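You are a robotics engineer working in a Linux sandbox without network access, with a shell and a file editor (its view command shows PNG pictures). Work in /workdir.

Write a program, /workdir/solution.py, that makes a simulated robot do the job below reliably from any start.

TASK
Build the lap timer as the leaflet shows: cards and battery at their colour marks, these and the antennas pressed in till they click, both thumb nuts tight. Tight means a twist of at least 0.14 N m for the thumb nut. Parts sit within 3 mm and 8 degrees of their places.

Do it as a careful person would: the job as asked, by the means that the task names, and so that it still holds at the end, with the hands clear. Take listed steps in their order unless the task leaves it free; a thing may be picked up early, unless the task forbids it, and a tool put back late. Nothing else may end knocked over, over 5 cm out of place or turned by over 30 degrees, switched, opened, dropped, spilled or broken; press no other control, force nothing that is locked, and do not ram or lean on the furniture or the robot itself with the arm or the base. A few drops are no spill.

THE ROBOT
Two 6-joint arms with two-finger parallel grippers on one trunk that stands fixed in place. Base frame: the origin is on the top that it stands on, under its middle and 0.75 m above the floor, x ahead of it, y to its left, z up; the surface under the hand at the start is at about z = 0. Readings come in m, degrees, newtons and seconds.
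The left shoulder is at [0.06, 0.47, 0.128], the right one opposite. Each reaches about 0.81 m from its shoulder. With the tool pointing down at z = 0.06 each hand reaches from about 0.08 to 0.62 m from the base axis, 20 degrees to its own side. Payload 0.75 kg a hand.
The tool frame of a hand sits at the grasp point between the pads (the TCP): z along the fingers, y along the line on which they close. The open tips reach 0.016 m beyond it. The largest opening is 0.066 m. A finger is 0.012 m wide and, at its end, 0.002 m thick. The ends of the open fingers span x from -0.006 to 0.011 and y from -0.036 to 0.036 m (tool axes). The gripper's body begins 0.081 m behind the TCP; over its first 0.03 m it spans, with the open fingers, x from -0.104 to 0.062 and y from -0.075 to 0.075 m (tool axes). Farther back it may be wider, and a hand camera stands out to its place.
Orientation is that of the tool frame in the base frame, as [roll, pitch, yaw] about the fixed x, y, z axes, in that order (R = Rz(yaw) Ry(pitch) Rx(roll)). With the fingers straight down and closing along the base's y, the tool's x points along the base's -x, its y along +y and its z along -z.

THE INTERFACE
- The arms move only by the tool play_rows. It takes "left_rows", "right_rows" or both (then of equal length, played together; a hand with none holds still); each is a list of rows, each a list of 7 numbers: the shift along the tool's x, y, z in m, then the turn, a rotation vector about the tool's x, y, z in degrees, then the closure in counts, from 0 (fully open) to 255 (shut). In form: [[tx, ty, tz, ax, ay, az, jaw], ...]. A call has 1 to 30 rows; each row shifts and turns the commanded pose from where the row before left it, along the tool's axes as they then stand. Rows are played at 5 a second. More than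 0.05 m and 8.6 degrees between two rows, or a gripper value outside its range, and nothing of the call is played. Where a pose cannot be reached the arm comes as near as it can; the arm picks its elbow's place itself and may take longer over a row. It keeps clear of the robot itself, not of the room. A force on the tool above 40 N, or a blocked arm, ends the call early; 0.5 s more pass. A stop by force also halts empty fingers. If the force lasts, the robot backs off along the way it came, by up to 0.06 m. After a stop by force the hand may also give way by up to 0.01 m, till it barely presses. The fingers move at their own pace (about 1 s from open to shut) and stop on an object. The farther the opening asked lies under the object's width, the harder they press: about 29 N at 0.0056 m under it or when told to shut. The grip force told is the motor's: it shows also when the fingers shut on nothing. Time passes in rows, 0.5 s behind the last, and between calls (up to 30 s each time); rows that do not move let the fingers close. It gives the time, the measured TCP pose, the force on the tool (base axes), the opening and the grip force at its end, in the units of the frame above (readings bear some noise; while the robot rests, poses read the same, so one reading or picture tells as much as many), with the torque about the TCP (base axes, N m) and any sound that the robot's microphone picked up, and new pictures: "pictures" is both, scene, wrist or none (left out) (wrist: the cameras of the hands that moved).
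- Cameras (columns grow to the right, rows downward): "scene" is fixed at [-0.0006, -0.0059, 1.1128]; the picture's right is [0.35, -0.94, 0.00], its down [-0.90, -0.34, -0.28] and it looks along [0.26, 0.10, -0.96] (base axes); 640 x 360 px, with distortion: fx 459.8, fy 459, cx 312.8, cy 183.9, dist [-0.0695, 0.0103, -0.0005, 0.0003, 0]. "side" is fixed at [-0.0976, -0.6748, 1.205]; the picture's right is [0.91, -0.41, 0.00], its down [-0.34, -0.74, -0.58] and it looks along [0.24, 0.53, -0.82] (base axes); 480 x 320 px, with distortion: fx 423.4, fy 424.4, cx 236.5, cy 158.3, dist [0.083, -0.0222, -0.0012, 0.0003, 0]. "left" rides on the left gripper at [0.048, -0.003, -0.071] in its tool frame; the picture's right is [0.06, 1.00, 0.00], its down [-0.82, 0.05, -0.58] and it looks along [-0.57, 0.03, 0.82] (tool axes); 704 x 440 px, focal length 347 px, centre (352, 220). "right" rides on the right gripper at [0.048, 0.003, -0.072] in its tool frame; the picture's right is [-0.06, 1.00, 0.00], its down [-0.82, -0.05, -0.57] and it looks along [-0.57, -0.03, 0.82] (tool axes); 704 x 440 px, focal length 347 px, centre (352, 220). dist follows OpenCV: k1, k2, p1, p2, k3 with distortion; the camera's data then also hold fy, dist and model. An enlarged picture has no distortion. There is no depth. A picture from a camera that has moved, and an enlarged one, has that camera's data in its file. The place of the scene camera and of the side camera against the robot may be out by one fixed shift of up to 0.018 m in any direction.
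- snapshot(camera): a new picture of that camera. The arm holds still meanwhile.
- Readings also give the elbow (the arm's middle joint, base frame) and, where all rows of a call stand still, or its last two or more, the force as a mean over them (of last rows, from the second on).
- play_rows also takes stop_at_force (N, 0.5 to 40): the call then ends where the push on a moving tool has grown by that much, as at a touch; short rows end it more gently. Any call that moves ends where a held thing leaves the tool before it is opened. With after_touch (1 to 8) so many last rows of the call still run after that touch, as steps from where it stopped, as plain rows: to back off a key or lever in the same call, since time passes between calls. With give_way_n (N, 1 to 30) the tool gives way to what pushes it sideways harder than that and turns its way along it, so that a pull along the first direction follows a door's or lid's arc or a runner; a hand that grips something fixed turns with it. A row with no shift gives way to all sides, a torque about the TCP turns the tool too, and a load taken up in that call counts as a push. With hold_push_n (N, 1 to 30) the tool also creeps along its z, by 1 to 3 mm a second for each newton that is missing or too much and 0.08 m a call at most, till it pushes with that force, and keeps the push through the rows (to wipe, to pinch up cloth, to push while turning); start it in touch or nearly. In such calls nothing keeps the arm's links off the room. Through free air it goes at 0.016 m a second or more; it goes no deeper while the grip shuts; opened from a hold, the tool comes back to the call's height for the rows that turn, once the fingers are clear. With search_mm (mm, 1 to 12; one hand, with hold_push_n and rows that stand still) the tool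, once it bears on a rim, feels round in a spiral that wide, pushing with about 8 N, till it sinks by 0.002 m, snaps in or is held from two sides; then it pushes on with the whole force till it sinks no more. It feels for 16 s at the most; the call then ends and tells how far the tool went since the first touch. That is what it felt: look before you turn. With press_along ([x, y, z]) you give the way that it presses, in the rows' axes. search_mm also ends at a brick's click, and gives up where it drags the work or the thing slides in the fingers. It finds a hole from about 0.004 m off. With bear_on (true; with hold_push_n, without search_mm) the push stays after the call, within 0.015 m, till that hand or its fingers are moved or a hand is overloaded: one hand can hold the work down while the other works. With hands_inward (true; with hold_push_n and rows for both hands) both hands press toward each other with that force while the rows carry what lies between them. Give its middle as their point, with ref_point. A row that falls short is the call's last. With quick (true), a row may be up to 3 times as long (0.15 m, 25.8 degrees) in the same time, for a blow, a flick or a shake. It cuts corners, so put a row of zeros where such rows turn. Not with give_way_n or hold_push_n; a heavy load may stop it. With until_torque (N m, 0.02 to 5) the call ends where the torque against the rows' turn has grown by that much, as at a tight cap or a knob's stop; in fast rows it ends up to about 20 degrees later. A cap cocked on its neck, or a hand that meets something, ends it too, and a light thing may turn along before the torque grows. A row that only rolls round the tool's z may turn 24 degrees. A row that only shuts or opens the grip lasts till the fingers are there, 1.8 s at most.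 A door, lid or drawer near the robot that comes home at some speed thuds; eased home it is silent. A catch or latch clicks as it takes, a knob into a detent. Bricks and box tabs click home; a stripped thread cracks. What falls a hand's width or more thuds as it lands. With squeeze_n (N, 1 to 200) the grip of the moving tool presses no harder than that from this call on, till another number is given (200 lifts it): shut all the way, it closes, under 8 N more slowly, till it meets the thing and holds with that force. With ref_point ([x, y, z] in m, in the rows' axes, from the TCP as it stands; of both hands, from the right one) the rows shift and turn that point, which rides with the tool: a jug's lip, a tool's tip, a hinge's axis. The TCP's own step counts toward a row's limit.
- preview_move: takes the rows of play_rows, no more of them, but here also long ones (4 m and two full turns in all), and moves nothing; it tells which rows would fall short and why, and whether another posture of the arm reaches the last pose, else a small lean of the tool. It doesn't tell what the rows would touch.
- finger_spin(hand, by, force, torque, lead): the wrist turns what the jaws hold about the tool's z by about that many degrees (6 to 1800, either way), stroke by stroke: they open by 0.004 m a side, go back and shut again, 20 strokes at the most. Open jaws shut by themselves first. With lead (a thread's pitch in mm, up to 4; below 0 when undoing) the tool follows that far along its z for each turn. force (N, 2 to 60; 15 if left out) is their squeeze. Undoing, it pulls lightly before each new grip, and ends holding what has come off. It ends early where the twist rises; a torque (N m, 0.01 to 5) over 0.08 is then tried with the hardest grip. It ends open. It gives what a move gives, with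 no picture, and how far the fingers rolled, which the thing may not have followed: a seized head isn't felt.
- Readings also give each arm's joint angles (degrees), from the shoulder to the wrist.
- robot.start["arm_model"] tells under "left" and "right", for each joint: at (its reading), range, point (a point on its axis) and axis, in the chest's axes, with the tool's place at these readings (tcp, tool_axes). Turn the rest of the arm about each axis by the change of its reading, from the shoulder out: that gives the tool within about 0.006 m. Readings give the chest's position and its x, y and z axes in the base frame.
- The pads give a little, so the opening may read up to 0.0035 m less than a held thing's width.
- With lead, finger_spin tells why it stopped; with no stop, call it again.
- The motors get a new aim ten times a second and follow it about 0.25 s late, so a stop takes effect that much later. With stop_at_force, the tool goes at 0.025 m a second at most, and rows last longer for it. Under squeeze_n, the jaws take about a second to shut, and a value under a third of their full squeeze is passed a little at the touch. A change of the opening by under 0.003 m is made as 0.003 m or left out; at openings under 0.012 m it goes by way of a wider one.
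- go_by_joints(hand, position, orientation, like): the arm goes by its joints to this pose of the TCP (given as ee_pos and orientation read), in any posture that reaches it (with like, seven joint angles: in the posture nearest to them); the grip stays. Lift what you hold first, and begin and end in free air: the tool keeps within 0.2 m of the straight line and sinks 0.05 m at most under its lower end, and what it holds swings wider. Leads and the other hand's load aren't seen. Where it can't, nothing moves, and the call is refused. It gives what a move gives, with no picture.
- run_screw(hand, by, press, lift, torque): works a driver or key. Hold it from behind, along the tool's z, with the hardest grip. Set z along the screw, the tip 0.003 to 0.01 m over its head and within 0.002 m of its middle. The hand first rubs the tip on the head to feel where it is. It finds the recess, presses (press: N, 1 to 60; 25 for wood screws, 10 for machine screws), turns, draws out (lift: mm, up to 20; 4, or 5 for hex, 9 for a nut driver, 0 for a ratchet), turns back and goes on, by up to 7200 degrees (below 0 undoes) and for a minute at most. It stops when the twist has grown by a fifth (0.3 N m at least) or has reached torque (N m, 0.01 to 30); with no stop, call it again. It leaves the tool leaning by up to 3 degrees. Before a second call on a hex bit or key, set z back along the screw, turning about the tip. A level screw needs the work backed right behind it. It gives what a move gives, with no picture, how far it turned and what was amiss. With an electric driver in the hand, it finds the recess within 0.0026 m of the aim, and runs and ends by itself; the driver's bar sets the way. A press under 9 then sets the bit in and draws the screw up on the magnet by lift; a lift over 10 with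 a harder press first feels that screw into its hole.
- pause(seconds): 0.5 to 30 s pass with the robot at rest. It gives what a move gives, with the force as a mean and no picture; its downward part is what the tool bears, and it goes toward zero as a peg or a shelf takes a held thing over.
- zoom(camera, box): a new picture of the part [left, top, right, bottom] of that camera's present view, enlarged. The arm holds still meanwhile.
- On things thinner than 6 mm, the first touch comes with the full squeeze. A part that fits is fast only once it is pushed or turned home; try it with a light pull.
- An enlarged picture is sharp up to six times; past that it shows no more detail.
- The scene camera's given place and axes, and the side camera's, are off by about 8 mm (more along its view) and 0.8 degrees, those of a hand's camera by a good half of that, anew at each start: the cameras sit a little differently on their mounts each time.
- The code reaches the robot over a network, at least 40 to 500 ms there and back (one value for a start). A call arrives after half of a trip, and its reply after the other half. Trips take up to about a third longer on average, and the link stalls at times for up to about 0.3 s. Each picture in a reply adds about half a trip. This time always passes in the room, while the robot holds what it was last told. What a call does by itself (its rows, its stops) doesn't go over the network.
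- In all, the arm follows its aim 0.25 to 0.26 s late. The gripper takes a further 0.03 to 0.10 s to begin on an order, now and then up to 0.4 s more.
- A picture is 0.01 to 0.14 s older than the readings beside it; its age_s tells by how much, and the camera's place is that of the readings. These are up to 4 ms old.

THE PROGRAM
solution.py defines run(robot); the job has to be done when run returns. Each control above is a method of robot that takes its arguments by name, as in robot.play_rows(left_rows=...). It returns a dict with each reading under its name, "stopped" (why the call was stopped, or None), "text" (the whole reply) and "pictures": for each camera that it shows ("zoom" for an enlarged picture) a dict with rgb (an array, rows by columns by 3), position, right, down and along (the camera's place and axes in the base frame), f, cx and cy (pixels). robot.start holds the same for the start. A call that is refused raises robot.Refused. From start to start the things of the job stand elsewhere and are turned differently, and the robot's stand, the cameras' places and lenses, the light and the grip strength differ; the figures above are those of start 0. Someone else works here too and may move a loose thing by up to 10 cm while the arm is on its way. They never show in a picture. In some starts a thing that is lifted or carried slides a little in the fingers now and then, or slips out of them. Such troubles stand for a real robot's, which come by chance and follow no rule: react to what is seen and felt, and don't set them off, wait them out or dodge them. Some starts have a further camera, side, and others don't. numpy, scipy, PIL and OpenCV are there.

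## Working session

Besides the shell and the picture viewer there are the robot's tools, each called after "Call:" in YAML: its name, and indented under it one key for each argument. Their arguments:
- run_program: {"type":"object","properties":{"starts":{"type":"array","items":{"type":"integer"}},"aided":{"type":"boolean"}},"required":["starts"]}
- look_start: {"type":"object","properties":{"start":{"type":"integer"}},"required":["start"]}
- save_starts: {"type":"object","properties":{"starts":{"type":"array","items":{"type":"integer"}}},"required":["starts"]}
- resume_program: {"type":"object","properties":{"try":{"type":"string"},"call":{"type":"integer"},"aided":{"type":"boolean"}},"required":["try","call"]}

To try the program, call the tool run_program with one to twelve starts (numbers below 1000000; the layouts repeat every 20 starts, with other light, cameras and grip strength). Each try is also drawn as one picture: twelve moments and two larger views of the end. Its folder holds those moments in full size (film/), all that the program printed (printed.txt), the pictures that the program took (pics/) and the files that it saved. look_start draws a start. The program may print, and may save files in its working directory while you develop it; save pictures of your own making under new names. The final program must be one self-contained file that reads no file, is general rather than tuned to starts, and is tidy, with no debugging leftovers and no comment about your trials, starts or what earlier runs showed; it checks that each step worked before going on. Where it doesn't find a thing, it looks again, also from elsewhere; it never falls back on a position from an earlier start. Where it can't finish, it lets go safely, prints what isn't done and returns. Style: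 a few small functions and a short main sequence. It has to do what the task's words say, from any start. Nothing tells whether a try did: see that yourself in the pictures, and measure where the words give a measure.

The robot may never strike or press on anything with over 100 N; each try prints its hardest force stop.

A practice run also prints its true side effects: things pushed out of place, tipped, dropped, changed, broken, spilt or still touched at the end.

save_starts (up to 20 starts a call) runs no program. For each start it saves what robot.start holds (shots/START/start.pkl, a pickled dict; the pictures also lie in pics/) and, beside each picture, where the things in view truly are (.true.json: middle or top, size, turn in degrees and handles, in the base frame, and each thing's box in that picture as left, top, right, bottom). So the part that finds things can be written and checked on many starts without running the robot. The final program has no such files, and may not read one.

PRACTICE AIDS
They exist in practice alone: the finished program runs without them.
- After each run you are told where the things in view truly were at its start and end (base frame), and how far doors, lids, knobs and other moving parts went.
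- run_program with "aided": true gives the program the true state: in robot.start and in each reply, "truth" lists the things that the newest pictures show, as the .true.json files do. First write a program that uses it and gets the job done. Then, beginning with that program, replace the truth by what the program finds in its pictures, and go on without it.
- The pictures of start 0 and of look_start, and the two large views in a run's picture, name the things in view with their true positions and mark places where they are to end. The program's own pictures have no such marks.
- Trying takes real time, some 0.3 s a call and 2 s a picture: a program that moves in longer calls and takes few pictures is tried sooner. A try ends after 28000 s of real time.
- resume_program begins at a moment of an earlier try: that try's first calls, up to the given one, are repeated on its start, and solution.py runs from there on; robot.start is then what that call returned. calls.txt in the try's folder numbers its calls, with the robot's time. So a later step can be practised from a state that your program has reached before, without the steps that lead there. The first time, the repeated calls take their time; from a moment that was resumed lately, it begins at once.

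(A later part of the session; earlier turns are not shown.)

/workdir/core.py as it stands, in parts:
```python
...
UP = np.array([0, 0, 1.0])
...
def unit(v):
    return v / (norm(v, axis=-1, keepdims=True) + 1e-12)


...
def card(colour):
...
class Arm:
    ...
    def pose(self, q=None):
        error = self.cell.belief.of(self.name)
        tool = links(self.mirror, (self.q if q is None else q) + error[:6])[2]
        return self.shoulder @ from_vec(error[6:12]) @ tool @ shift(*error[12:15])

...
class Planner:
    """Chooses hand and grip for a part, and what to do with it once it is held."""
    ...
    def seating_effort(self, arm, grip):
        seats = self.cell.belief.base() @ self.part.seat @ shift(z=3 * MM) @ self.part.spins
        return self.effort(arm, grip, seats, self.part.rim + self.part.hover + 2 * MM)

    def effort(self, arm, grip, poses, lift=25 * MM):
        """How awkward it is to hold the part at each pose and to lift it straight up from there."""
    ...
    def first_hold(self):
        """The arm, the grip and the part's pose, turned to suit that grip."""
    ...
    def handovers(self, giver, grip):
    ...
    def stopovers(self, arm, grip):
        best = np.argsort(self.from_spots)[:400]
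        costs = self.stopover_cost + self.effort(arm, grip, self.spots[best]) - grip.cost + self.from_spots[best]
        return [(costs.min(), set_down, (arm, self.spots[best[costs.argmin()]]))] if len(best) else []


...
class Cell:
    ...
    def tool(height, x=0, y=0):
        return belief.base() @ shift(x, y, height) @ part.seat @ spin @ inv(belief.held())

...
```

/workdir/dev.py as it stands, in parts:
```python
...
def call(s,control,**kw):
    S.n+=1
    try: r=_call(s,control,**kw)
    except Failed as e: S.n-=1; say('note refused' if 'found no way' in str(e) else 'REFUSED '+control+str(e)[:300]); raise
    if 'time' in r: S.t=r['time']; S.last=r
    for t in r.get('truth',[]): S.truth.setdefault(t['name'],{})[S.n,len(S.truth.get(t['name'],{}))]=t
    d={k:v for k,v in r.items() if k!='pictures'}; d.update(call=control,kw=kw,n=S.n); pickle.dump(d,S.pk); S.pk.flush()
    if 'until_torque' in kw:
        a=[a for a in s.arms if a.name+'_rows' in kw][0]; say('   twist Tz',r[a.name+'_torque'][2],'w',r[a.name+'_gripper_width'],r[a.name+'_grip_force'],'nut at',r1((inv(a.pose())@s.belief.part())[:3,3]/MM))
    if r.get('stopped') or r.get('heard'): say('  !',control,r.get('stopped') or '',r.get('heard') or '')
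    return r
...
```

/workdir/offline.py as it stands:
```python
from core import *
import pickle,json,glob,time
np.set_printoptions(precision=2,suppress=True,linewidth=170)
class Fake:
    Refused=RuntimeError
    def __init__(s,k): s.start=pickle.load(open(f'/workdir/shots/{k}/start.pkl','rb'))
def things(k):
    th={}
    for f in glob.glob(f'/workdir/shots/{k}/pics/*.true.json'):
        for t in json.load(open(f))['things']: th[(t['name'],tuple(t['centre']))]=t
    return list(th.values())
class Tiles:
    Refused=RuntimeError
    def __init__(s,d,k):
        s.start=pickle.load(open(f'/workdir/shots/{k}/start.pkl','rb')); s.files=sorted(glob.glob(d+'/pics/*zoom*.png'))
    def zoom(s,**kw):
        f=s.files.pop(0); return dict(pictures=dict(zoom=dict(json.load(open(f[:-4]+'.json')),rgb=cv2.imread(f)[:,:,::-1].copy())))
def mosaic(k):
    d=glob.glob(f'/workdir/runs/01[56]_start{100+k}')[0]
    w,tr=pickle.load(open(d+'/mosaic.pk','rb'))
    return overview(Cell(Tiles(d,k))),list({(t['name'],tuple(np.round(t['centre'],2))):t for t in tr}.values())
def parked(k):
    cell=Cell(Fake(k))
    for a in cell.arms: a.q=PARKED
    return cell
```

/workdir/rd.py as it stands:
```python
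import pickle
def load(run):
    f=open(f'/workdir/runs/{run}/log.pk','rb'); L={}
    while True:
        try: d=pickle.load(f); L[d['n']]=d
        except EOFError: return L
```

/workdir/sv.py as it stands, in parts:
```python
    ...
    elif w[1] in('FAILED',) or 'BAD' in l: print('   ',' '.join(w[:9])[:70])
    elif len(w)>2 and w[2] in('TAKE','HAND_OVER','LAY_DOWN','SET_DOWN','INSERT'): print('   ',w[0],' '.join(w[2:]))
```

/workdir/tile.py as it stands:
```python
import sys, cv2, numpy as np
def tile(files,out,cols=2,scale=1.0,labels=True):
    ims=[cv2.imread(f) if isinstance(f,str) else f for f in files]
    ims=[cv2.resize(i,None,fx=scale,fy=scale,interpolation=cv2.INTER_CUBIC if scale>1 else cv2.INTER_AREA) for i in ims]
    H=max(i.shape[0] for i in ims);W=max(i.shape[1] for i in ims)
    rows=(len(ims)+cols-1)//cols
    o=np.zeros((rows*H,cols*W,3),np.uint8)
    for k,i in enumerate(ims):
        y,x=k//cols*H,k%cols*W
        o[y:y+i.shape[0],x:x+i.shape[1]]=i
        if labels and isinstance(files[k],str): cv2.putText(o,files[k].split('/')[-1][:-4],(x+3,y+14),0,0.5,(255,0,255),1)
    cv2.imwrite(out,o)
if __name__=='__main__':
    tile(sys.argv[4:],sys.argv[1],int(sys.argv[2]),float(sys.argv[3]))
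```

```bash
cd /workdir && cat te.py; cat t17.py; sed 's/note refused//g' runs/034_start272/log.txt | grep -vE '^ *[0-9]+ *$' | sed -n '28,110p' | cut -c1-150
```

```text
"""true minus believed offset of the held part at the last hover landing of each first probe; in the hand's heading axes"""
import sys,glob,collections,numpy as np
from rd import load
from core import *
np.set_printoptions(precision=1,suppress=True,linewidth=170)
P={p.name:p for p in [*map(card, CARD_SLOTS), battery(), cover(), *map(nut, range(2)), *map(antenna, range(4))]}
MID={'card':11.5,'battery':11.5,'cover':19.5,'nut':6.5,'antenna':29}
S=collections.defaultdict(list)
for d in sorted(sum((glob.glob(f'runs/{r}*') for r in sys.argv[2:]),[])):
    L=load(d[5:]); lands=[]; first=False
    for l in open(d+'/log.txt'):
        w=l.split()
        if 'TAKE' in l: name=' '.join(w[3:[i for i,x in enumerate(w) if x in('left','right')][0]]); desc=w[w.index('at')-2:w.index('at')]
        elif 'INSERT' in l: first=True
        elif len(w)>1 and w[1]=='land': lands.append(w)
        elif len(w)>2 and w[1]=='press' and first:
            first=False; part=P[name]; kind=[k for k in MID if k in name][0]; w0=lands[-2]; r=L[int(w0[0])]; hand=r['kw'].get('hand') or list(r['kw'])[0][:-5]
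            tr=r.get('truth',[]); b=[t for t in tr if t['name']=='timer base']; cs=[t for t in tr if kind in t['name'] and 'holder' not in t['name']]
            if not b or not cs: continue
            B=shift(*b[0]['centre'][:2])@turn('z',b[0]['yaw']*DEG); want=(B@part.seat)[:3,3]/MM+np.array(w0[2:5],float)+[0,0,part.rim/MM+5+MID[kind]]
            c=min(cs,key=lambda t:norm(np.array(t['centre'])/MM-want)); e=np.array(c['centre'])/MM-want
            if norm(e)>15: continue
            R=Rotation.from_euler('xyz',r[hand+'_orientation'],degrees=True).as_matrix(); y=unit(R[:,1]*[1,1,0]); x=np.cross(y,-UP)
            ang=np.degrees(np.arctan2(R[:,2]@x,-R[2,2]))
            S[kind].append((e@x,e@y,e[2],ang,c['tilt'],d[-3:],w[0],desc[0],w[5]))
for k,v in S.items():
    a=np.array([x[:3] for x in v]); print(k,len(v),'mean',a.mean(0),'sd',a.std(0))
    if k in sys.argv[1]:
        for x in sorted(v,key=lambda x:x[3]): print('   %5.1f %5.1f %5.1f ang %3.0f tilt %d'%x[:5],*x[5:])
from offline import *
import core
def B(colour): return [type(p)(p.points/MM,p.outward,colour) if p.colour=='dark' else p for p in BASE]
for f in sorted(glob.glob('runs/03[12]*/f*_base.pk')):
    im,fo,c,bl,args=pickle.load(open(f,'rb'))
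    v=View.__new__(View); v.image=im.astype(np.float32)/255; v.focal,v.centre,v.blockers,v.maps=fo,c,bl,{}
    _,g,d=args[0]; a=v.best_fit(BASE,g,d); b=v.best_fit(B('any'),g,d)
    print(f[14:-8],f'{a.hits}/{a.count}',(to_vec(inv(g)@a.pose)[:3]/MM).round(1),f'{b.hits}/{b.count}',(to_vec(inv(g)@b.pose)[:3]/MM).round(1))
  80    shut 0.0
  80 FAILED INJECTED DROP
  80 t125 STAND_BACK 
  83 t128 SURVEY
  94    see base 503/575   -0.6 0.1 -2.4 0.1 -0.1 -0.0 | res -0.5 0.1 -1.9 0.0 -0.1 -0.0
  94   base 204.7 -160.7 -175.5 | le_(413,-55) re(264,175) ye(275,249) bl(257,138) or(268,212) ba_(131,36) co(322,355) th(245,-326) th(157,-389) an(33
  94 t132 TAKE red card right w34 tilt45 at 263.6 175.1 14.0
  98    see part 54/58   -2.3 -0.9 -0.6 0.5 -0.7 -0.6 | res -0.2 0.0 -0.6 0.5 -0.7 -0.1
 102    land -1.7 1.7 5.3
 106    land 0.2 0.2 0.3
 107    see part 63/74   -0.1 -0.1 -0.4 0.3 -0.4 -0.0 | res -0.1 -0.0 -0.3 0.3 -0.4 -0.0
 110    land 1.9 -0.3 0.2
 114    land -2.0 0.4 -0.3
 118    land 0.5 0.2 0.2
 119    shut 32.8
 121 t179 INSERT 
 126    see part 54/55   0.0 -0.1 -0.8 0.9 0.5 -0.4 | res -0.1 -0.0 -0.4 0.9 0.4 -0.3
 126    see base 156/189   -0.2 0.6 -0.2 0.0 0.0 0.3 | res 0.0 0.0 -0.1 0.0 0.0 0.0
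 129    land -0.4 0.4 0.4
 133    land 0.7 0.3 3.1
 134    press 8 -0.7 -0.4 8.0 tilt 0.5 F -1.7 -0.3 17.7
 135    press 12 -0.7 -0.4 8.0 tilt 0.7 F -0.8 1.4 22.9
 136    press 16 -0.8 -0.4 7.9 tilt 0.5 F -2.1 -1.8 23.5
 137    press 20 -0.5 -0.5 7.6 tilt 0.4 F -1.4 -1.9 28.8
 141    see part 51/54   -0.2 -0.0 -1.6 0.1 -0.4 -0.1 | res -0.2 -0.0 -0.8 0.1 -0.3 -0.1
 141    see base 156/190   0.2 -0.1 -0.0 0.0 0.0 -0.1 | res 0.0 -0.0 -0.0 0.0 0.0 -0.0
 145    land -0.3 0.4 -0.1
 149    land 0.4 -0.6 1.1
 150    press 8 -0.6 0.3 6.1 tilt 0.4 F -0.1 -3.5 15.0
 151    press 12 -0.6 0.3 6.1 tilt 0.4 F -1.1 -2.7 19.1
 152    press 16 -0.6 0.4 5.9 tilt 0.4 F 0.1 -0.9 24.0
 153    press 20 0.2 0.5 5.5 tilt 0.3 F -0.5 -0.5 25.4
 157    see part 54/55   -0.4 0.0 -1.6 0.0 0.0 -0.1 | res -0.2 -0.0 -0.9 0.0 -0.1 -0.1
 157    see base 156/188   -0.3 0.1 -0.1 0.0 0.0 -0.0 | res -0.0 0.0 -0.0 0.0 0.0 -0.0
 161    land -0.6 -0.5 -0.4
 165    land 0.5 0.3 -0.0
 169    land 0.5 -0.5 1.3
 170    press 8 -0.6 2.2 6.2 tilt 0.4 F 0.4 -0.9 13.5
 171    press 12 -0.7 2.2 6.1 tilt 0.4 F -0.8 -0.4 19.8
 172    press 16 -0.5 2.3 6.0 tilt 0.3 F 0.2 -1.0 20.8
 173    press 20 0.4 2.1 5.3 tilt 0.1 F -1.1 -1.4 25.2
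 177    see part 58/59   -0.2 0.0 -1.5 0.0 0.2 -0.2 | res -0.2 -0.0 -0.8 0.0 0.1 -0.2
 177    see base 153/187   0.1 -0.2 0.1 0.0 0.0 0.0 | res -0.0 -0.0 0.1 0.0 0.0 0.0
 181    land 0.4 -0.3 0.0
 185    land 0.1 -0.3 1.1
 186    press 8 -0.2 -1.7 6.0 tilt 0.3 F 0.1 -2.9 13.1
 187    press 12 -0.2 -1.7 5.9 tilt 0.3 F 0.5 -3.9 16.7
 188    press 16 -0.2 -1.7 5.9 tilt 0.3 F 1.2 2.6 23.3
 189    press 20 -0.1 -1.8 5.8 tilt 0.4 F 0.7 0.9 26.7
 193    see part 59/61   -0.2 0.0 -1.4 0.1 0.1 -0.1 | res -0.2 0.0 -0.8 0.0 0.1 -0.1
 193    see base 155/188   -0.1 0.1 0.4 -0.0 0.0 0.1 | res -0.1 -0.0 0.4 -0.0 0.0 0.0
 197    land 0.0 -0.2 -0.1
 201    land 0.5 -0.1 1.3
 202    press 8 1.3 0.1 6.2 tilt 0.5 F -1.8 -2.9 16.3
 203    press 12 1.2 0.1 6.1 tilt 0.4 F -0.4 -1.7 18.7
 204    press 16 1.3 0.2 6.0 tilt 0.4 F 1.0 0.8 23.2
 205    press 20 7.0 0.3 2.2 tilt 0.8 F -3.7 0.2 24.4
 209    see part 46/69  J0 0.5 0.0 1.2 0.0 3.4 -0.3 | res 0.2 0.0 0.9 0.0 2.7 -0.3
 209    see base 154/188   -0.2 -0.1 0.3 0.0 0.0 -0.1 | res -0.1 -0.0 0.3 0.0 0.0 -0.0
 213    land -0.0 -0.3 0.1
 217    land -0.2 -0.1 -0.2
 218    press 8 -0.5 0.6 1.9 tilt 0.4 F -0.1 0.7 8.6
 219    press 12 -0.2 0.5 1.7 tilt 0.2 F 0.5 1.0 11.7
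 220    press 16 2.6 0.5 -0.4 tilt 0.6 F -2.6 -0.3 17.0
 224    see part 42/70  J0 0.5 0.0 1.3 0.0 3.1 0.1 | res 0.2 0.0 1.0 -0.0 2.5 0.1
 224    see base 151/195   -0.0 0.0 0.3 -0.0 0.0 -0.0 | res -0.1 -0.0 0.3 -0.0 0.0 -0.0
 228    land -0.1 0.2 -0.4
 232    land -0.2 -0.0 0.2
 233    press 8 3.8 3.8 -0.3 tilt 0.5 F -0.5 -3.4 8.6
 234    press 12 3.8 3.9 -0.4 tilt 0.6 F -0.5 -0.3 13.0
 235    press 16 6.5 3.9 -2.8 tilt 1.0 F -0.6 0.1 11.2
 236    press 20 10.4 3.8 -7.8 tilt 1.8 F 0.7 1.5 9.9
 236 FAILED the red card sinks beside its place
 236 t322 STAND_BACK 
 238 t324 SURVEY
 250    see base 504/575   -0.5 0.0 -1.7 0.1 -0.1 -0.1 | res -0.4 0.1 -1.4 0.0 -0.1 -0.0
 250   base 204.8 -161.4 -175.5 | le_(413,-56) re_(203,-476) ye(275,248) bl(257,137) or(268,212) ba_(131,35) co(322,355) th(245,-326) th(158,-390) an(
 250 t329 INSERT 
 254    see part 37/100 BAD J0 -0.4 -0.0 8.6 0.6 -8.6 0.2 | res -0.4 -0.0 8.6 0.6 -8.6 0.2
 254 FAILED the red card is not where it was
 254 t351 STAND_BACK 
 256 t353 SURVEY
 267    see base 505/575   -0.3 0.1 -1.2 0.1 -0.1 -0.0 | res -0.3 0.1 -1.1 0.0 -0.1 -0.0
```

```bash
cd /workdir && python3 - <<'E'
from rd import load
import numpy as np
L=load('034_start272')
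for n in (98,107,118,119,120,121,122,126,129,133,134,137,141,145,149,157,177,193,209):
    print(n,L[n]['call'],[(np.round(np.array(t['centre'])*1000,1).tolist(),t['tilt'],t['yaw']) for t in L[n].get('truth',[]) if t['name']=='receiver card' and ('red' in str(t))], L[n].get('right_ee_pos'),L[n].get('right_orientation'))
print([t for t in L[126]['truth'] if 'card' in t['name']][0])
E
python3 tile.py v/a.png 2 0.9 runs/034_start272/d0107_part.jpg runs/034_start272/d0126_part.jpg runs/034_start272/d0193_part.jpg runs/034_start272/d0209_part.jpg
```

```text
98 play_rows [] [0.2679, 0.1428, 0.0941] [-171.0, -45.1, 68.7]
107 play_rows [] [0.2723, 0.1539, 0.0629] [-171.2, -44.6, 68.1]
118 go_by_joints [] [0.2742, 0.1633, 0.0386] [-171.2, -44.1, 68.2]
119 play_rows [] [0.2752, 0.1654, 0.041] [-171.4, -44.9, 68.3]
120 go_by_joints [] [0.2751, 0.1662, 0.0595] [-171.4, -45.1, 68.6]
121 go_by_joints [] [0.2745, 0.1674, 0.0935] [-171.3, -45.1, 68.6]
122 go_by_joints [] [0.2746, 0.1685, 0.1292] [-171.2, -45.3, 68.7]
126 play_rows [] [0.2818, -0.1497, 0.0727] [-175.2, -43.6, -6.2]
129 go_by_joints [] [0.2814, -0.1495, 0.0532] [-175.3, -43.8, -5.9]
133 go_by_joints [] [0.2825, -0.1497, 0.0489] [-175.1, -43.8, -6.4]
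134 play_rows [] [0.2824, -0.1497, 0.0488] [-175.0, -44.2, -6.3]
137 play_rows [] [0.2822, -0.1497, 0.0484] [-174.9, -44.1, -6.3]
141 play_rows [] [0.2816, -0.1495, 0.0757] [-175.5, -43.8, -5.8]
145 go_by_joints [] [0.281, -0.1495, 0.0539] [-175.2, -43.8, -6.1]
149 go_by_joints [] [0.2819, -0.1507, 0.0482] [-175.1, -44.1, -6.4]
157 play_rows [] [0.281, -0.1487, 0.075] [-175.4, -43.8, -5.7]
177 play_rows [] [0.2807, -0.1487, 0.0742] [-175.0, -43.2, -6.1]
193 play_rows [] [0.2808, -0.1483, 0.0744] [-175.3, -43.3, -6.0]
209 play_rows [] [0.2816, -0.1486, 0.0746] [-175.3, -43.2, -6.0]
{'name': 'receiver card', 'centre': [0.286, -0.138, 0.061], 'size': [0.034, 0.009, 0.037], 'yaw': 94.0, 'tilt': 3, 'foot_top_z': [0.042, 0.079]}
```

View /workdir/v/a.png

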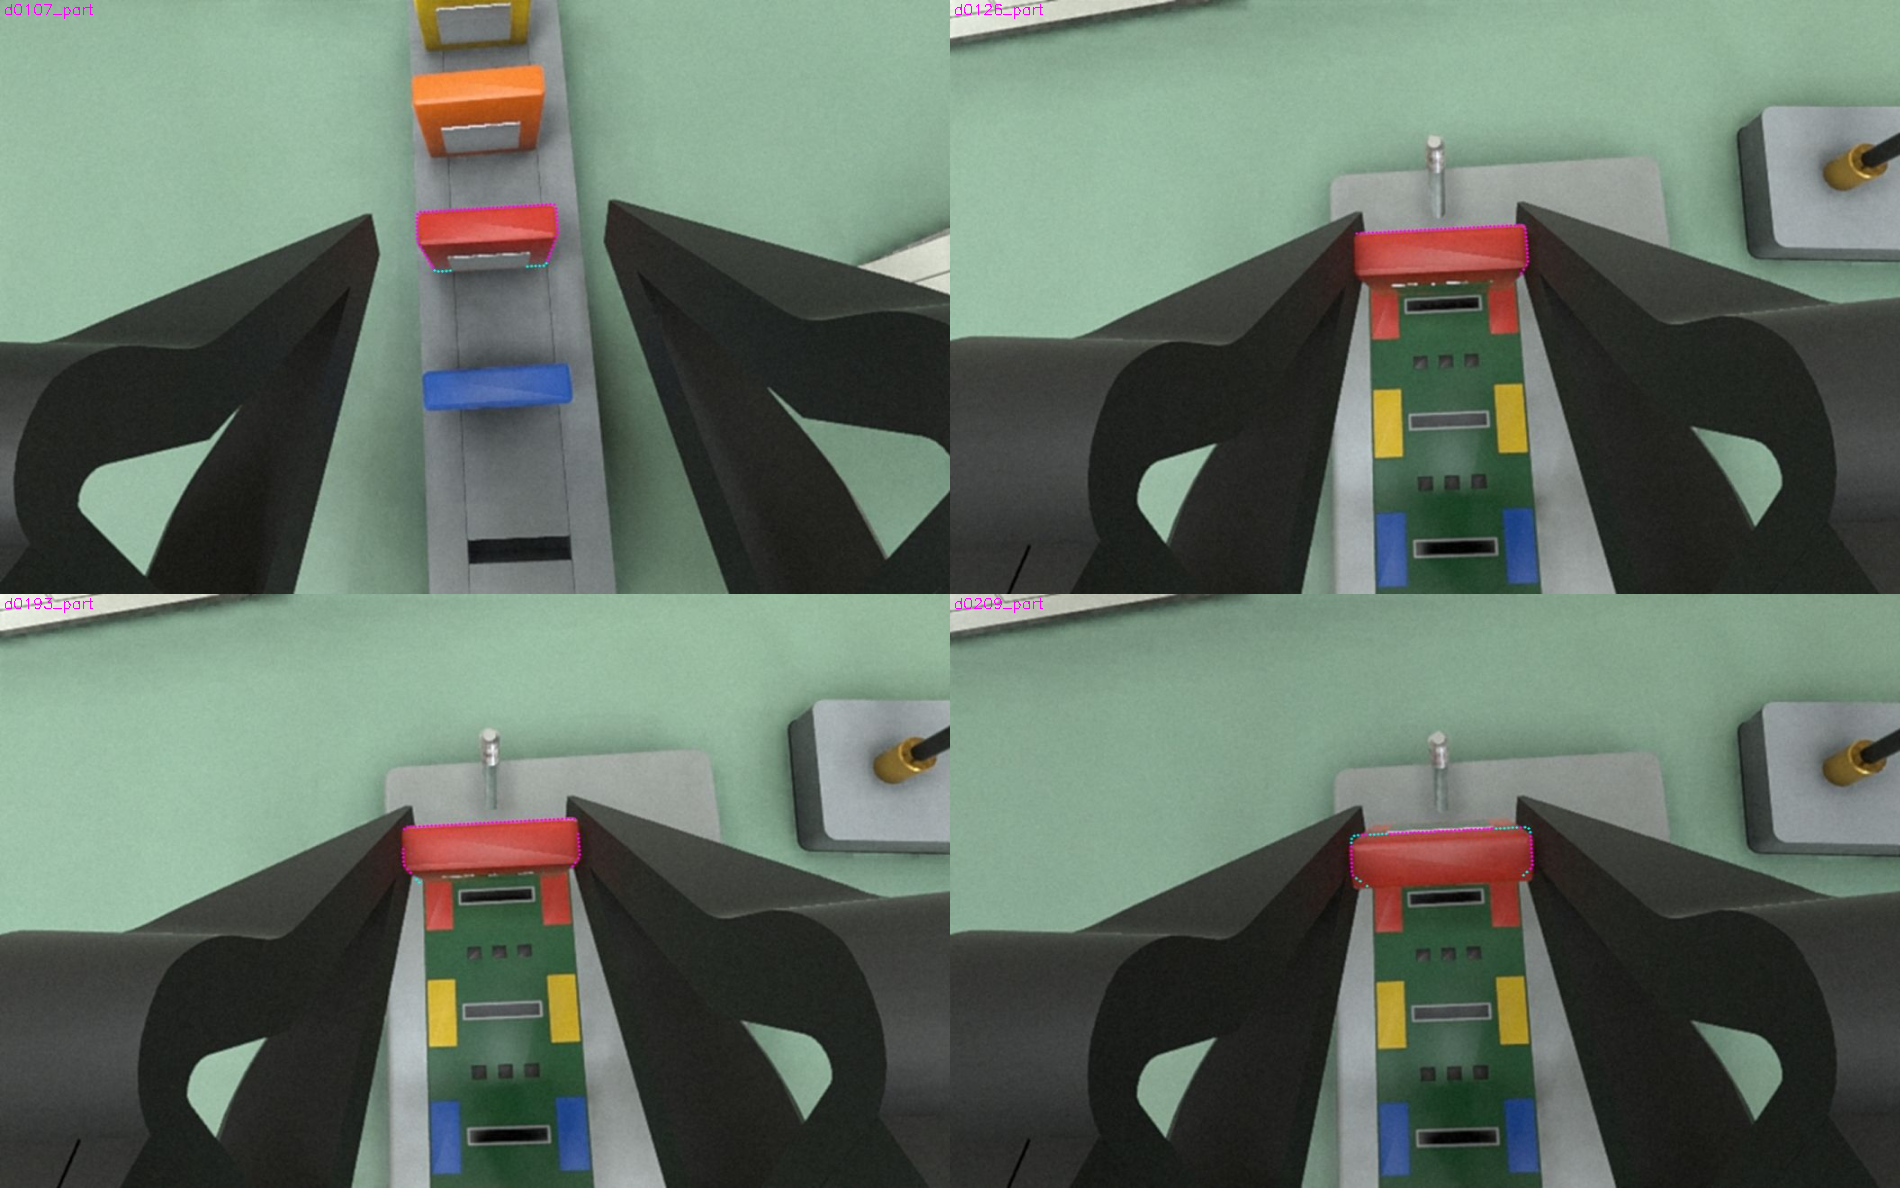

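```bash
cd /workdir && cat > t20.py <<'E'
"""per card take: hand move during shut, sideways move in first lift, true tilt at first hover, probes needed"""
import sys,glob,numpy as np
from rd import load
from core import *
np.set_printoptions(precision=1,suppress=True,linewidth=170)
rows=[]
for d in sorted(sum((glob.glob(f'runs/{r}*') for r in sys.argv[1:]),[])):
    L=load(d[5:]); cur=None
    for l in open(d+'/log.txt'):
        w=l.split()
        if 'TAKE' in l:
            cur=dict(run=d[-3:],name=w[3],hand=[x for x in w if x in('left','right')][0],w=w[w.index('at')-2],probes=0,how='') if 'card' in l else None
        elif cur is None or len(w)<2: continue
        elif 'HAND_OVER' in l: cur['how']='HO'; cur['hand']='left' if cur['hand']=='right' else 'right'
        elif w[1]=='shut' and 'n' not in cur:
            n=cur['n']=int(w[0]); h=cur['hand']
            if n+3 not in L: cur=None; continue
            p=[np.array(L[k][h+'_ee_pos'])*1000 for k in (n-1,n,n+1)]; R=Rotation.from_euler('xyz',L[n][h+'_orientation'],degrees=True).as_matrix()
            y=unit(R[:,1]*[1,1,0]); x=np.cross(y,-UP); cur['shut']=np.array([(p[1]-p[0])@a for a in(x,y,UP)]); cur['lift']=np.array([(p[2]-p[1])@a for a in(x,y,UP)])
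        elif w[1:3]==['see','part'] and 'ins' in cur and 'tilt' not in cur:
            r=L[int(w[0])]; h=cur['hand']; cs=[t for t in r.get('truth',[]) if t['name']=='receiver card']
            c=min(cs,key=lambda t:norm(np.array(t['centre'])-r[h+'_ee_pos'])); cur['tilt']=c['tilt']; cur['fit']=w[3]
            R=Rotation.from_euler('xyz',r[h+'_orientation'],degrees=True).as_matrix(); y=unit(R[:,1]*[1,1,0]); x=np.cross(y,-UP)
            cur['ang']=np.degrees(np.arctan2(R[:,2]@x,-R[2,2])); rows.append(cur)
        elif 'INSERT' in l: cur['ins']=1
        elif w[1:3]==['press','8']: cur['probes']+=1
for c in sorted(rows,key=lambda c:(c['w'],c['how'],round(c['ang']/15))):
    if c['probes']>1 or c['tilt']>2: print(c['run'],c['name'][:3],c['w'],c['how'],'ang %3.0f'%c['ang'],'shut',c['shut'],'lift',c['lift'],'tilt',c['tilt'],c['fit'],'probes',c['probes'])
import collections
G=collections.defaultdict(list)
for c in rows: G[c['w'],c['how'],round(c['ang']/15)*15].append(c)
for k,v in sorted(G.items()): print(k,len(v),'first-probe',sum(c['probes']==1 for c in v),'tilt',np.mean([c['tilt'] for c in v]).round(1))
a=np.array([np.r_[c['shut'],c['lift'],c['tilt']] for c in rows]); print(a.mean(0),a.std(0))
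E
python3 t20.py 028 031 032 034
```

```text
203 yel w34  ang  -3 shut [-0.2  0.5 -1.1] lift [ 0.5 -0.1 21.1] tilt 0 120/139 probes 11
203 ora w34  ang  -2 shut [ 0.5  0.1 -1.2] lift [ 0.5 -0.3 21. ] tilt 1 119/139 probes 2
209 red w34  ang   0 shut [-0.   0.2 -1.2] lift [-0.8  0.3 18.7] tilt 15 107/155 probes 1
227 yel w34  ang  -2 shut [ 0.1  0.2 -0.9] lift [ 0.6  0.5 20.6] tilt 1 108/109 probes 2
230 red w34  ang   1 shut [-0.1  0.3 -1.1] lift [-0.8  0.  20. ] tilt 8 98/108 probes 1
230 blu w34  ang  -1 shut [ 0.3  0.1 -0.7] lift [-0.8  0.  19.6] tilt 8 94/112 probes 1
201 blu w34  ang  16 shut [-0.4  1.2 -2. ] lift [-0.3 -1.2 20.5] tilt 1 96/111 probes 10
201 ora w34  ang  16 shut [-0.3  0.5 -1.5] lift [ 0.3 -0.8 21. ] tilt 1 82/98 probes 6
209 yel w34  ang  16 shut [ 0.2  1.  -1.8] lift [ 0.7  0.6 21.4] tilt 1 83/102 probes 4
209 blu w34  ang  16 shut [-0.3 -0.4 -0.7] lift [ 0.5 -0.1 20.4] tilt 1 61/78 probes 6
232 red w34  ang  43 shut [1.2 0.9 0.6] lift [ 1.  -0.6 18.1] tilt 0 80/83 probes 50
272 red w34  ang  44 shut [2.3 0.4 2.4] lift [ 0.7 -0.3 18.5] tilt 3 54/55 probes 9
232 ora w9  ang -32 shut [-1.7  0.9 -1.1] lift [ 0.  -1.7 20.5] tilt 0 92/97 probes 3
252 ora w9  ang -33 shut [-1.1 -0.1 -0.8] lift [-0.4 -0.9 21.4] tilt 1 58/62 probes 2
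212 blu w9  ang -17 shut [-0.4 -0.3 -0.9] lift [-0.8 -0.4 17.7] tilt 1 63/120 probes 4
266 ora w9  ang  18 shut [ 0.9 -0.6 -0.6] lift [ 0.5  1.4 21.6] tilt 36 47/78 probes 50
232 yel w9  ang  33 shut [-0.6 -0.7 -2.5] lift [ 0.3  1.1 21.3] tilt 1 59/70 probes 2
('w34', '', -45) 2 first-probe 2 tilt 0.0
('w34', '', -30) 7 first-probe 7 tilt 0.9
('w34', '', -15) 12 first-probe 12 tilt 0.5
('w34', '', 0) 61 first-probe 58 tilt 0.9
('w34', '', 15) 4 first-probe 0 tilt 1.0
('w34', '', 30) 17 first-probe 17 tilt 0.7
('w34', '', 45) 3 first-probe 1 tilt 1.0
('w34', 'HO', 0) 5 first-probe 5 tilt 0.2
('w34', 'HO', 30) 3 first-probe 3 tilt 0.7
('w9', '', -30) 2 first-probe 0 tilt 0.5
('w9', '', -15) 5 first-probe 4 tilt 0.6
('w9', '', 15) 6 first-probe 4 tilt 6.5
('w9', '', 30) 9 first-probe 8 tilt 0.6
('w9', '', 45) 2 first-probe 2 tilt 0.0
[ 0.   0.1 -0.9  0.2 -0.  20.   1. ] [0.7 0.5 0.8 0.6 0.6 1.4 3.4]
```

```bash
cd /workdir && cat t6.py; cat > t21.py <<'E'
"""seating and taking costs (without grip cost) per card grip"""
from offline import *
import sys
for k in map(int,sys.argv[1:]):
    cell=pickle.load(open(f'v/cell{k}.pk','rb')); cell.robot=None
    for i,part in enumerate(cell.parts[:4]):
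        f=card(part.colour); part.grips=f.grips; cell.work=part; P=Planner(cell,part); out=[]
        for (arm,g),s in P.seating.items():
            if np.isfinite(s.min()):
                T=g.tool; y=T[:3,1]; x=np.cross(y,-UP); ang=np.degrees(np.arctan2(T[:3,2]@x,-T[2,2]))
                out.append((s.min()-g.cost,f"{arm.name[0]}{'E' if g.width>.02 else 'F'}{ang:+.0f}{'d' if g.cost==1 else ''}",P.effort(arm,g,part.pose@part.spins).min()-g.cost))
        seen={}
        for s,n,t in sorted(out): seen.setdefault(n,(s,t))
        print(k,part.colour[:3],' '.join(f'{n}:{s:.1f}/{t:.1f}' for n,(s,t) in list(seen.items())[:9]))
        part.placed=True
E
python3 t21.py 12 4 6
```

```text
"""kinematic dry run"""
from offline import *
import sys,core
core.FRICTION[:]=0; core.SAG[:]=0
def go(s,aim):
    if not np.isfinite(aim).all(): raise Failed('out of reach')
    if not in_range(aim): LOG.append('LIMIT%s'%(aim/DEG).round())
    s.aim=s.q=aim; N[0]+=1
Arm.go=go
def press(s,T,point,force):
    if force>15: s.arm.cell.heard+='snap'; LOG.append(f'q{s.arm.q[2]/DEG:.0f}')
Approach.press=press
def grip(s,o,*a): s.opening=o if o else W[0]
Arm.grip=grip
Cell.look=lambda s,a:None; Cell.see_base=Cell.see_work=lambda *a:True
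ci=core.close_in
def close_in_(cell,arm,grip,way):
    W[0]=grip.width; T=cell.belief.part()@grip.tool
    LOG.append(f"{arm.name[0].upper()}w{grip.width/MM:.0f}t{np.arccos(min(1,-T[2,2]))/DEG:.0f}{'c' if T[2,0]<-.1 else ''}"); ci(cell,arm,grip,way)
core.close_in=close_in_
rl=core.release
def release_(cell,arm):
    T=arm.pose(); g=Room(cell,cell.work).gaps(arm.balls(arm.q,cell.grip.opening)).min()
    LOG.append(f">t{np.arccos(min(1,-T[2,2]))/DEG:.0f}g{g/MM:.0f}"); return rl(cell,arm)
core.release=release_
def tighten_(cell):
    cell.belief.follow(cell.place_of(cell.work),spread(1,1)); _,arm,a,b=turning_post(cell,cell.place_of(cell.work))
    if not arm: LOG.append('SLIDE'); return make_room(cell)
    LOG.append(f'T{arm.name[0]}{abs(a-b)/DEG:.0f}')
    cell.park(cell.other(arm)); arm.grip(NUT_OPENING); cell.travel(arm, arm.backed(stand_over(cell, arm, a), 22 * MM)); arm.q=arm.backed(stand_over(cell, arm, a+np.sign(b-a)*40*DEG), 22 * MM); cell.work.slack=False
core.tighten=tighten_
def drag(s,T):
    d=(T-s.pose())[:2,3]; LOG.append(str((d/MM).round())); s.cell.belief.of('base')[:2]+=d; s.q=s.aim=s.solve(T)
Arm.drag=drag; core.survey=lambda c:[c.park(a) for a in c.arms]
su=core.size_up
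def size_up_(cell,arm,q):
    n=cell.showing(arm,q)
    if n<=40:
        sb=Cell.see_base; Cell.see_base=lambda c,a,v: LOG.append(f'P{c.showing(a,a.q)}') or True; su(cell,arm,q); Cell.see_base=sb
    else: su(cell,arm,q)
core.size_up=size_up_
W=[0]
for k in map(int,sys.argv[1:]):
    cell=pickle.load(open(f'v/cell{k}.pk','rb')); t0=time.time(); LOG=[]; N=[0]
    fresh=Cell(Fake(k))
    for p,f in zip(cell.parts,fresh.parts): p.__dict__.update({n:x for n,x in f.__dict__.items() if n!="pose"})
    cell.base_home=cell.belief.base()
    for a,f in zip(cell.arms,fresh.arms): a.lens=f.lens
    try:
        for arm in cell.arms:
            V=viewpoints(cell, arm, apply(cell.belief.base(), [0, 0, BOARD_TOP * MM]), 0.21, 5); LOG.append(str(len(V)))
            for q in V: cell.travel(arm,q)
            cell.park(arm)
    except Failed as e: LOG.append('CAL FAIL '+str(e))
    for part in cell.parts:
        LOG.append(' '+part.name[:2]+':'); cell.work=part
        try:
            for i in range(8):
                if part.done(): break
                try: advance(cell,part)
                except Failed as e:
                    if 'no view' not in str(e): raise
                    LOG.append('NOVIEW'); [cell.park(a) for a in cell.arms]
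            else: LOG.append('LOOP')
        except Failed as e:
            LOG.append('FAIL('+str(e)+')'); part.placed=True; cell.belief.follow(np.eye(4),spread(1,1))
            for a in cell.arms: a.q=PARKED
    print(k,f'{time.time()-t0:.0f}s',N[0],''.join(LOG),flush=True)
12 red rE-0:0.3/inf rE+15:0.4/inf rE-15:0.7/inf rE+30:0.8/inf rE-30:1.3/4.7 rE+45d:1.3/2.0 rE+45:1.3/2.0 rF+45:1.6/inf rF-0:1.8/inf
12 yel rE-0:0.3/inf rF-0:0.3/inf rE+15:0.4/inf rF+15:0.4/inf rE-15:0.7/inf rF-15:0.7/inf rE+30:0.7/inf rF+30:0.9/inf rE-30:1.2/inf
12 blu rE-0:0.3/inf rF-0:0.3/inf rE+15:0.4/inf rF+15:0.4/inf rE-15:0.6/inf rF-15:0.7/inf rE+30:0.7/1.9 rF+30:0.9/inf rE-30:1.2/1.8
12 ora rE-0:0.2/inf rF-0:0.2/inf rE+15:0.3/inf rF+15:0.4/inf rE-15:0.6/inf rF-15:0.6/inf rE+30:0.7/inf rF+30:0.9/inf rE-30:1.2/inf
4 red rE-0:0.5/inf rE+15:0.6/inf rE-15:0.8/inf rE+30:0.9/5.8 rE-30:1.4/9.0 rE+45d:1.4/3.8 rE+45:1.5/3.1 rF-0:1.9/inf rF+15:2.0/inf
4 yel rE-0:0.4/inf rF-0:0.4/inf rE+15:0.5/inf rF+15:0.6/inf rE-15:0.8/inf rF-15:0.8/inf rE+30:0.9/inf rF+30:1.0/inf rE-30:1.4/inf
4 blu rE-0:0.4/inf rF-0:0.4/inf rE+15:0.5/inf rF+15:0.5/inf rE-15:0.7/inf rF-15:0.8/inf rE+30:0.8/1.5 rF+30:1.0/inf rE-30:1.3/2.3
4 ora rE-0:0.3/inf rF-0:0.3/inf rE+15:0.5/inf rF+15:0.5/inf rE-15:0.7/inf rF-15:0.7/inf rE+30:0.8/inf rF+30:0.9/inf rE-30:1.3/inf
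6 red rE-0:0.6/inf rE+15:0.7/inf rE-15:1.0/inf rE+30:1.0/inf lE+30:1.4/0.6 rE-30:1.5/inf rE+45d:1.6/inf rE+45:1.6/inf lE+45d:1.7/1.2
6 yel rE-0:0.5/inf rF-0:0.5/inf rE+15:0.6/inf rF+15:0.7/inf lF+15:0.8/0.2 rE-15:0.9/inf rF-15:0.9/inf rE+30:1.0/inf lF-15:1.1/0.5
6 blu rE-0:0.5/inf rF-0:0.5/inf rE+15:0.6/inf rF+15:0.6/inf lF+15:0.8/0.3 rE-15:0.9/inf rF-15:0.9/inf lE+15:1.0/0.3 lF-15:1.0/0.6
6 ora rE-0:0.5/inf rF-0:0.5/inf rE+15:0.6/inf rF+15:0.6/inf lE+15:0.8/0.2 rE-15:0.8/inf lF+15:0.8/0.2 rF-15:0.8/inf rE+30:0.9/inf
```

```bash
cd /workdir && sed 's/note refused//g' runs/034_start266/log.txt | grep -E "FAILED|TAKE|INSERT|HAND_OVER|SET_DOWN|LAY|END|GAVE" | cut -c1-120 | head -50; python3 - <<'E'
import sys,glob,numpy as np
from rd import load
M=[]
for d in glob.glob('runs/032*'):
    L=load(d[5:])
    for n,r in L.items():
        if 'until_torque' in r['kw']:
            h=[k for k in r['kw'] if k.endswith('_rows')][0][:-5]
            p=[np.array(L[k][h+'_ee_pos'])*1000 for k in (n-3,n-2,n-1)]; M.append(np.r_[p[1]-p[0],p[2]-p[1]])
M=np.array(M); print(len(M),M.mean(0).round(2),M.std(0).round(2))
E
```

```text
  74 FAILED INJECTED DROP
  88 t132 TAKE red card left w34 tilt30 at 254.2 271.6 14.0
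 103 t167 INSERT 
 146 FAILED INJECTED DROP
 159 t225 TAKE yellow card left w34 tilt30 at 261.5 353.7 14.0
 172 t261 INSERT 
 198 t294 TAKE blue card left w34 tilt15 at 253.0 234.4 14.0
 213 t313 INSERT 
 255 FAILED INJECTED DROP
 268 t367 TAKE orange card left w9 tilt15 at 305.8 309.1 14.0
 282 t400 INSERT 
 482 FAILED the orange card does not go in
 495 t651 INSERT 
 673 FAILED the orange card does not go in
 686 t904 INSERT 
 866 FAILED the orange card does not go in
 879 t1184 INSERT 
1096 FAILED the orange card does not go in
1109 t1516 INSERT 
1311 FAILED the orange card does not go in
1324 t1794 LAY_DOWN 
1324 t1794 SET_DOWN 
1332 FAILED the orange card has to be taken anew
1346 t1832 TAKE orange card left w34 tilt0 at 138.3 235.4 14.0
1360 FAILED the fingers missed the orange card
1389 FAILED INJECTED DROP
1403 t1916 TAKE battery left w44 tilt0 at 258.4 81.0 11.0
1417 t1954 HAND_OVER 
1439 t1982 INSERT 
1459 t2012 END
208 [-0.23 -0.16 -0.51  0.32  0.08  0.05] [0.36 0.56 0.53 0.57 0.5  0.24]
```

```bash
cd /workdir && cat > t22.py <<'E'
from offline import *
cell,n,t=pickle.load(open('runs/034_start266/ck_3.pk','rb')); part=cell.parts[3]; cell.work=part
P=Planner(cell,part); arm,g,pose=P.first_hold(); print(arm.name,g.width,g.cost)
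g=[x for x in part.grips if x.width<.01 and abs(np.degrees(np.arccos(-x.tool[2,2]))-15)<1 and x.cost<1][0]; g.cost=10
print(P.seating_effort(arm,g),[o[0] for o in P.handovers(arm,g)],[o[0] for o in P.stopovers(arm,g)])
print(len(P.spots),np.isfinite(P.from_spots).sum(),np.isfinite(P.effort(arm,g,P.spots)).sum())
print([(a.name,x.width,round(P.seating[a,x].min(),1)) for a,x in sorted(P.seating,key=lambda h:P.seating[h].min())[:12]])
E
python3 t22.py
```

```text
left 0.0338 0
[ inf 10.8] [] [np.float64(inf)]
4268 2994 1896
[('right', 0.0338, np.float64(0.5)), ('right', 0.0338, np.float64(0.5)), ('right', 0.0338, np.float64(0.8)), ('right', 0.0338, np.float64(0.8)), ('left', 0.0338, np.float64(0.9)), ('left', 0.0338, np.float64(0.9)), ('left', 0.0338, np.float64(1.0)), ('left', 0.0338, np.float64(1.0)), ('right', 0.0338, np.float64(1.1)), ('right', 0.0338, np.float64(1.1)), ('right', 0.009000000000000001, np.float64(1.2)), ('right', 0.009000000000000001, np.float64(1.2))]
```

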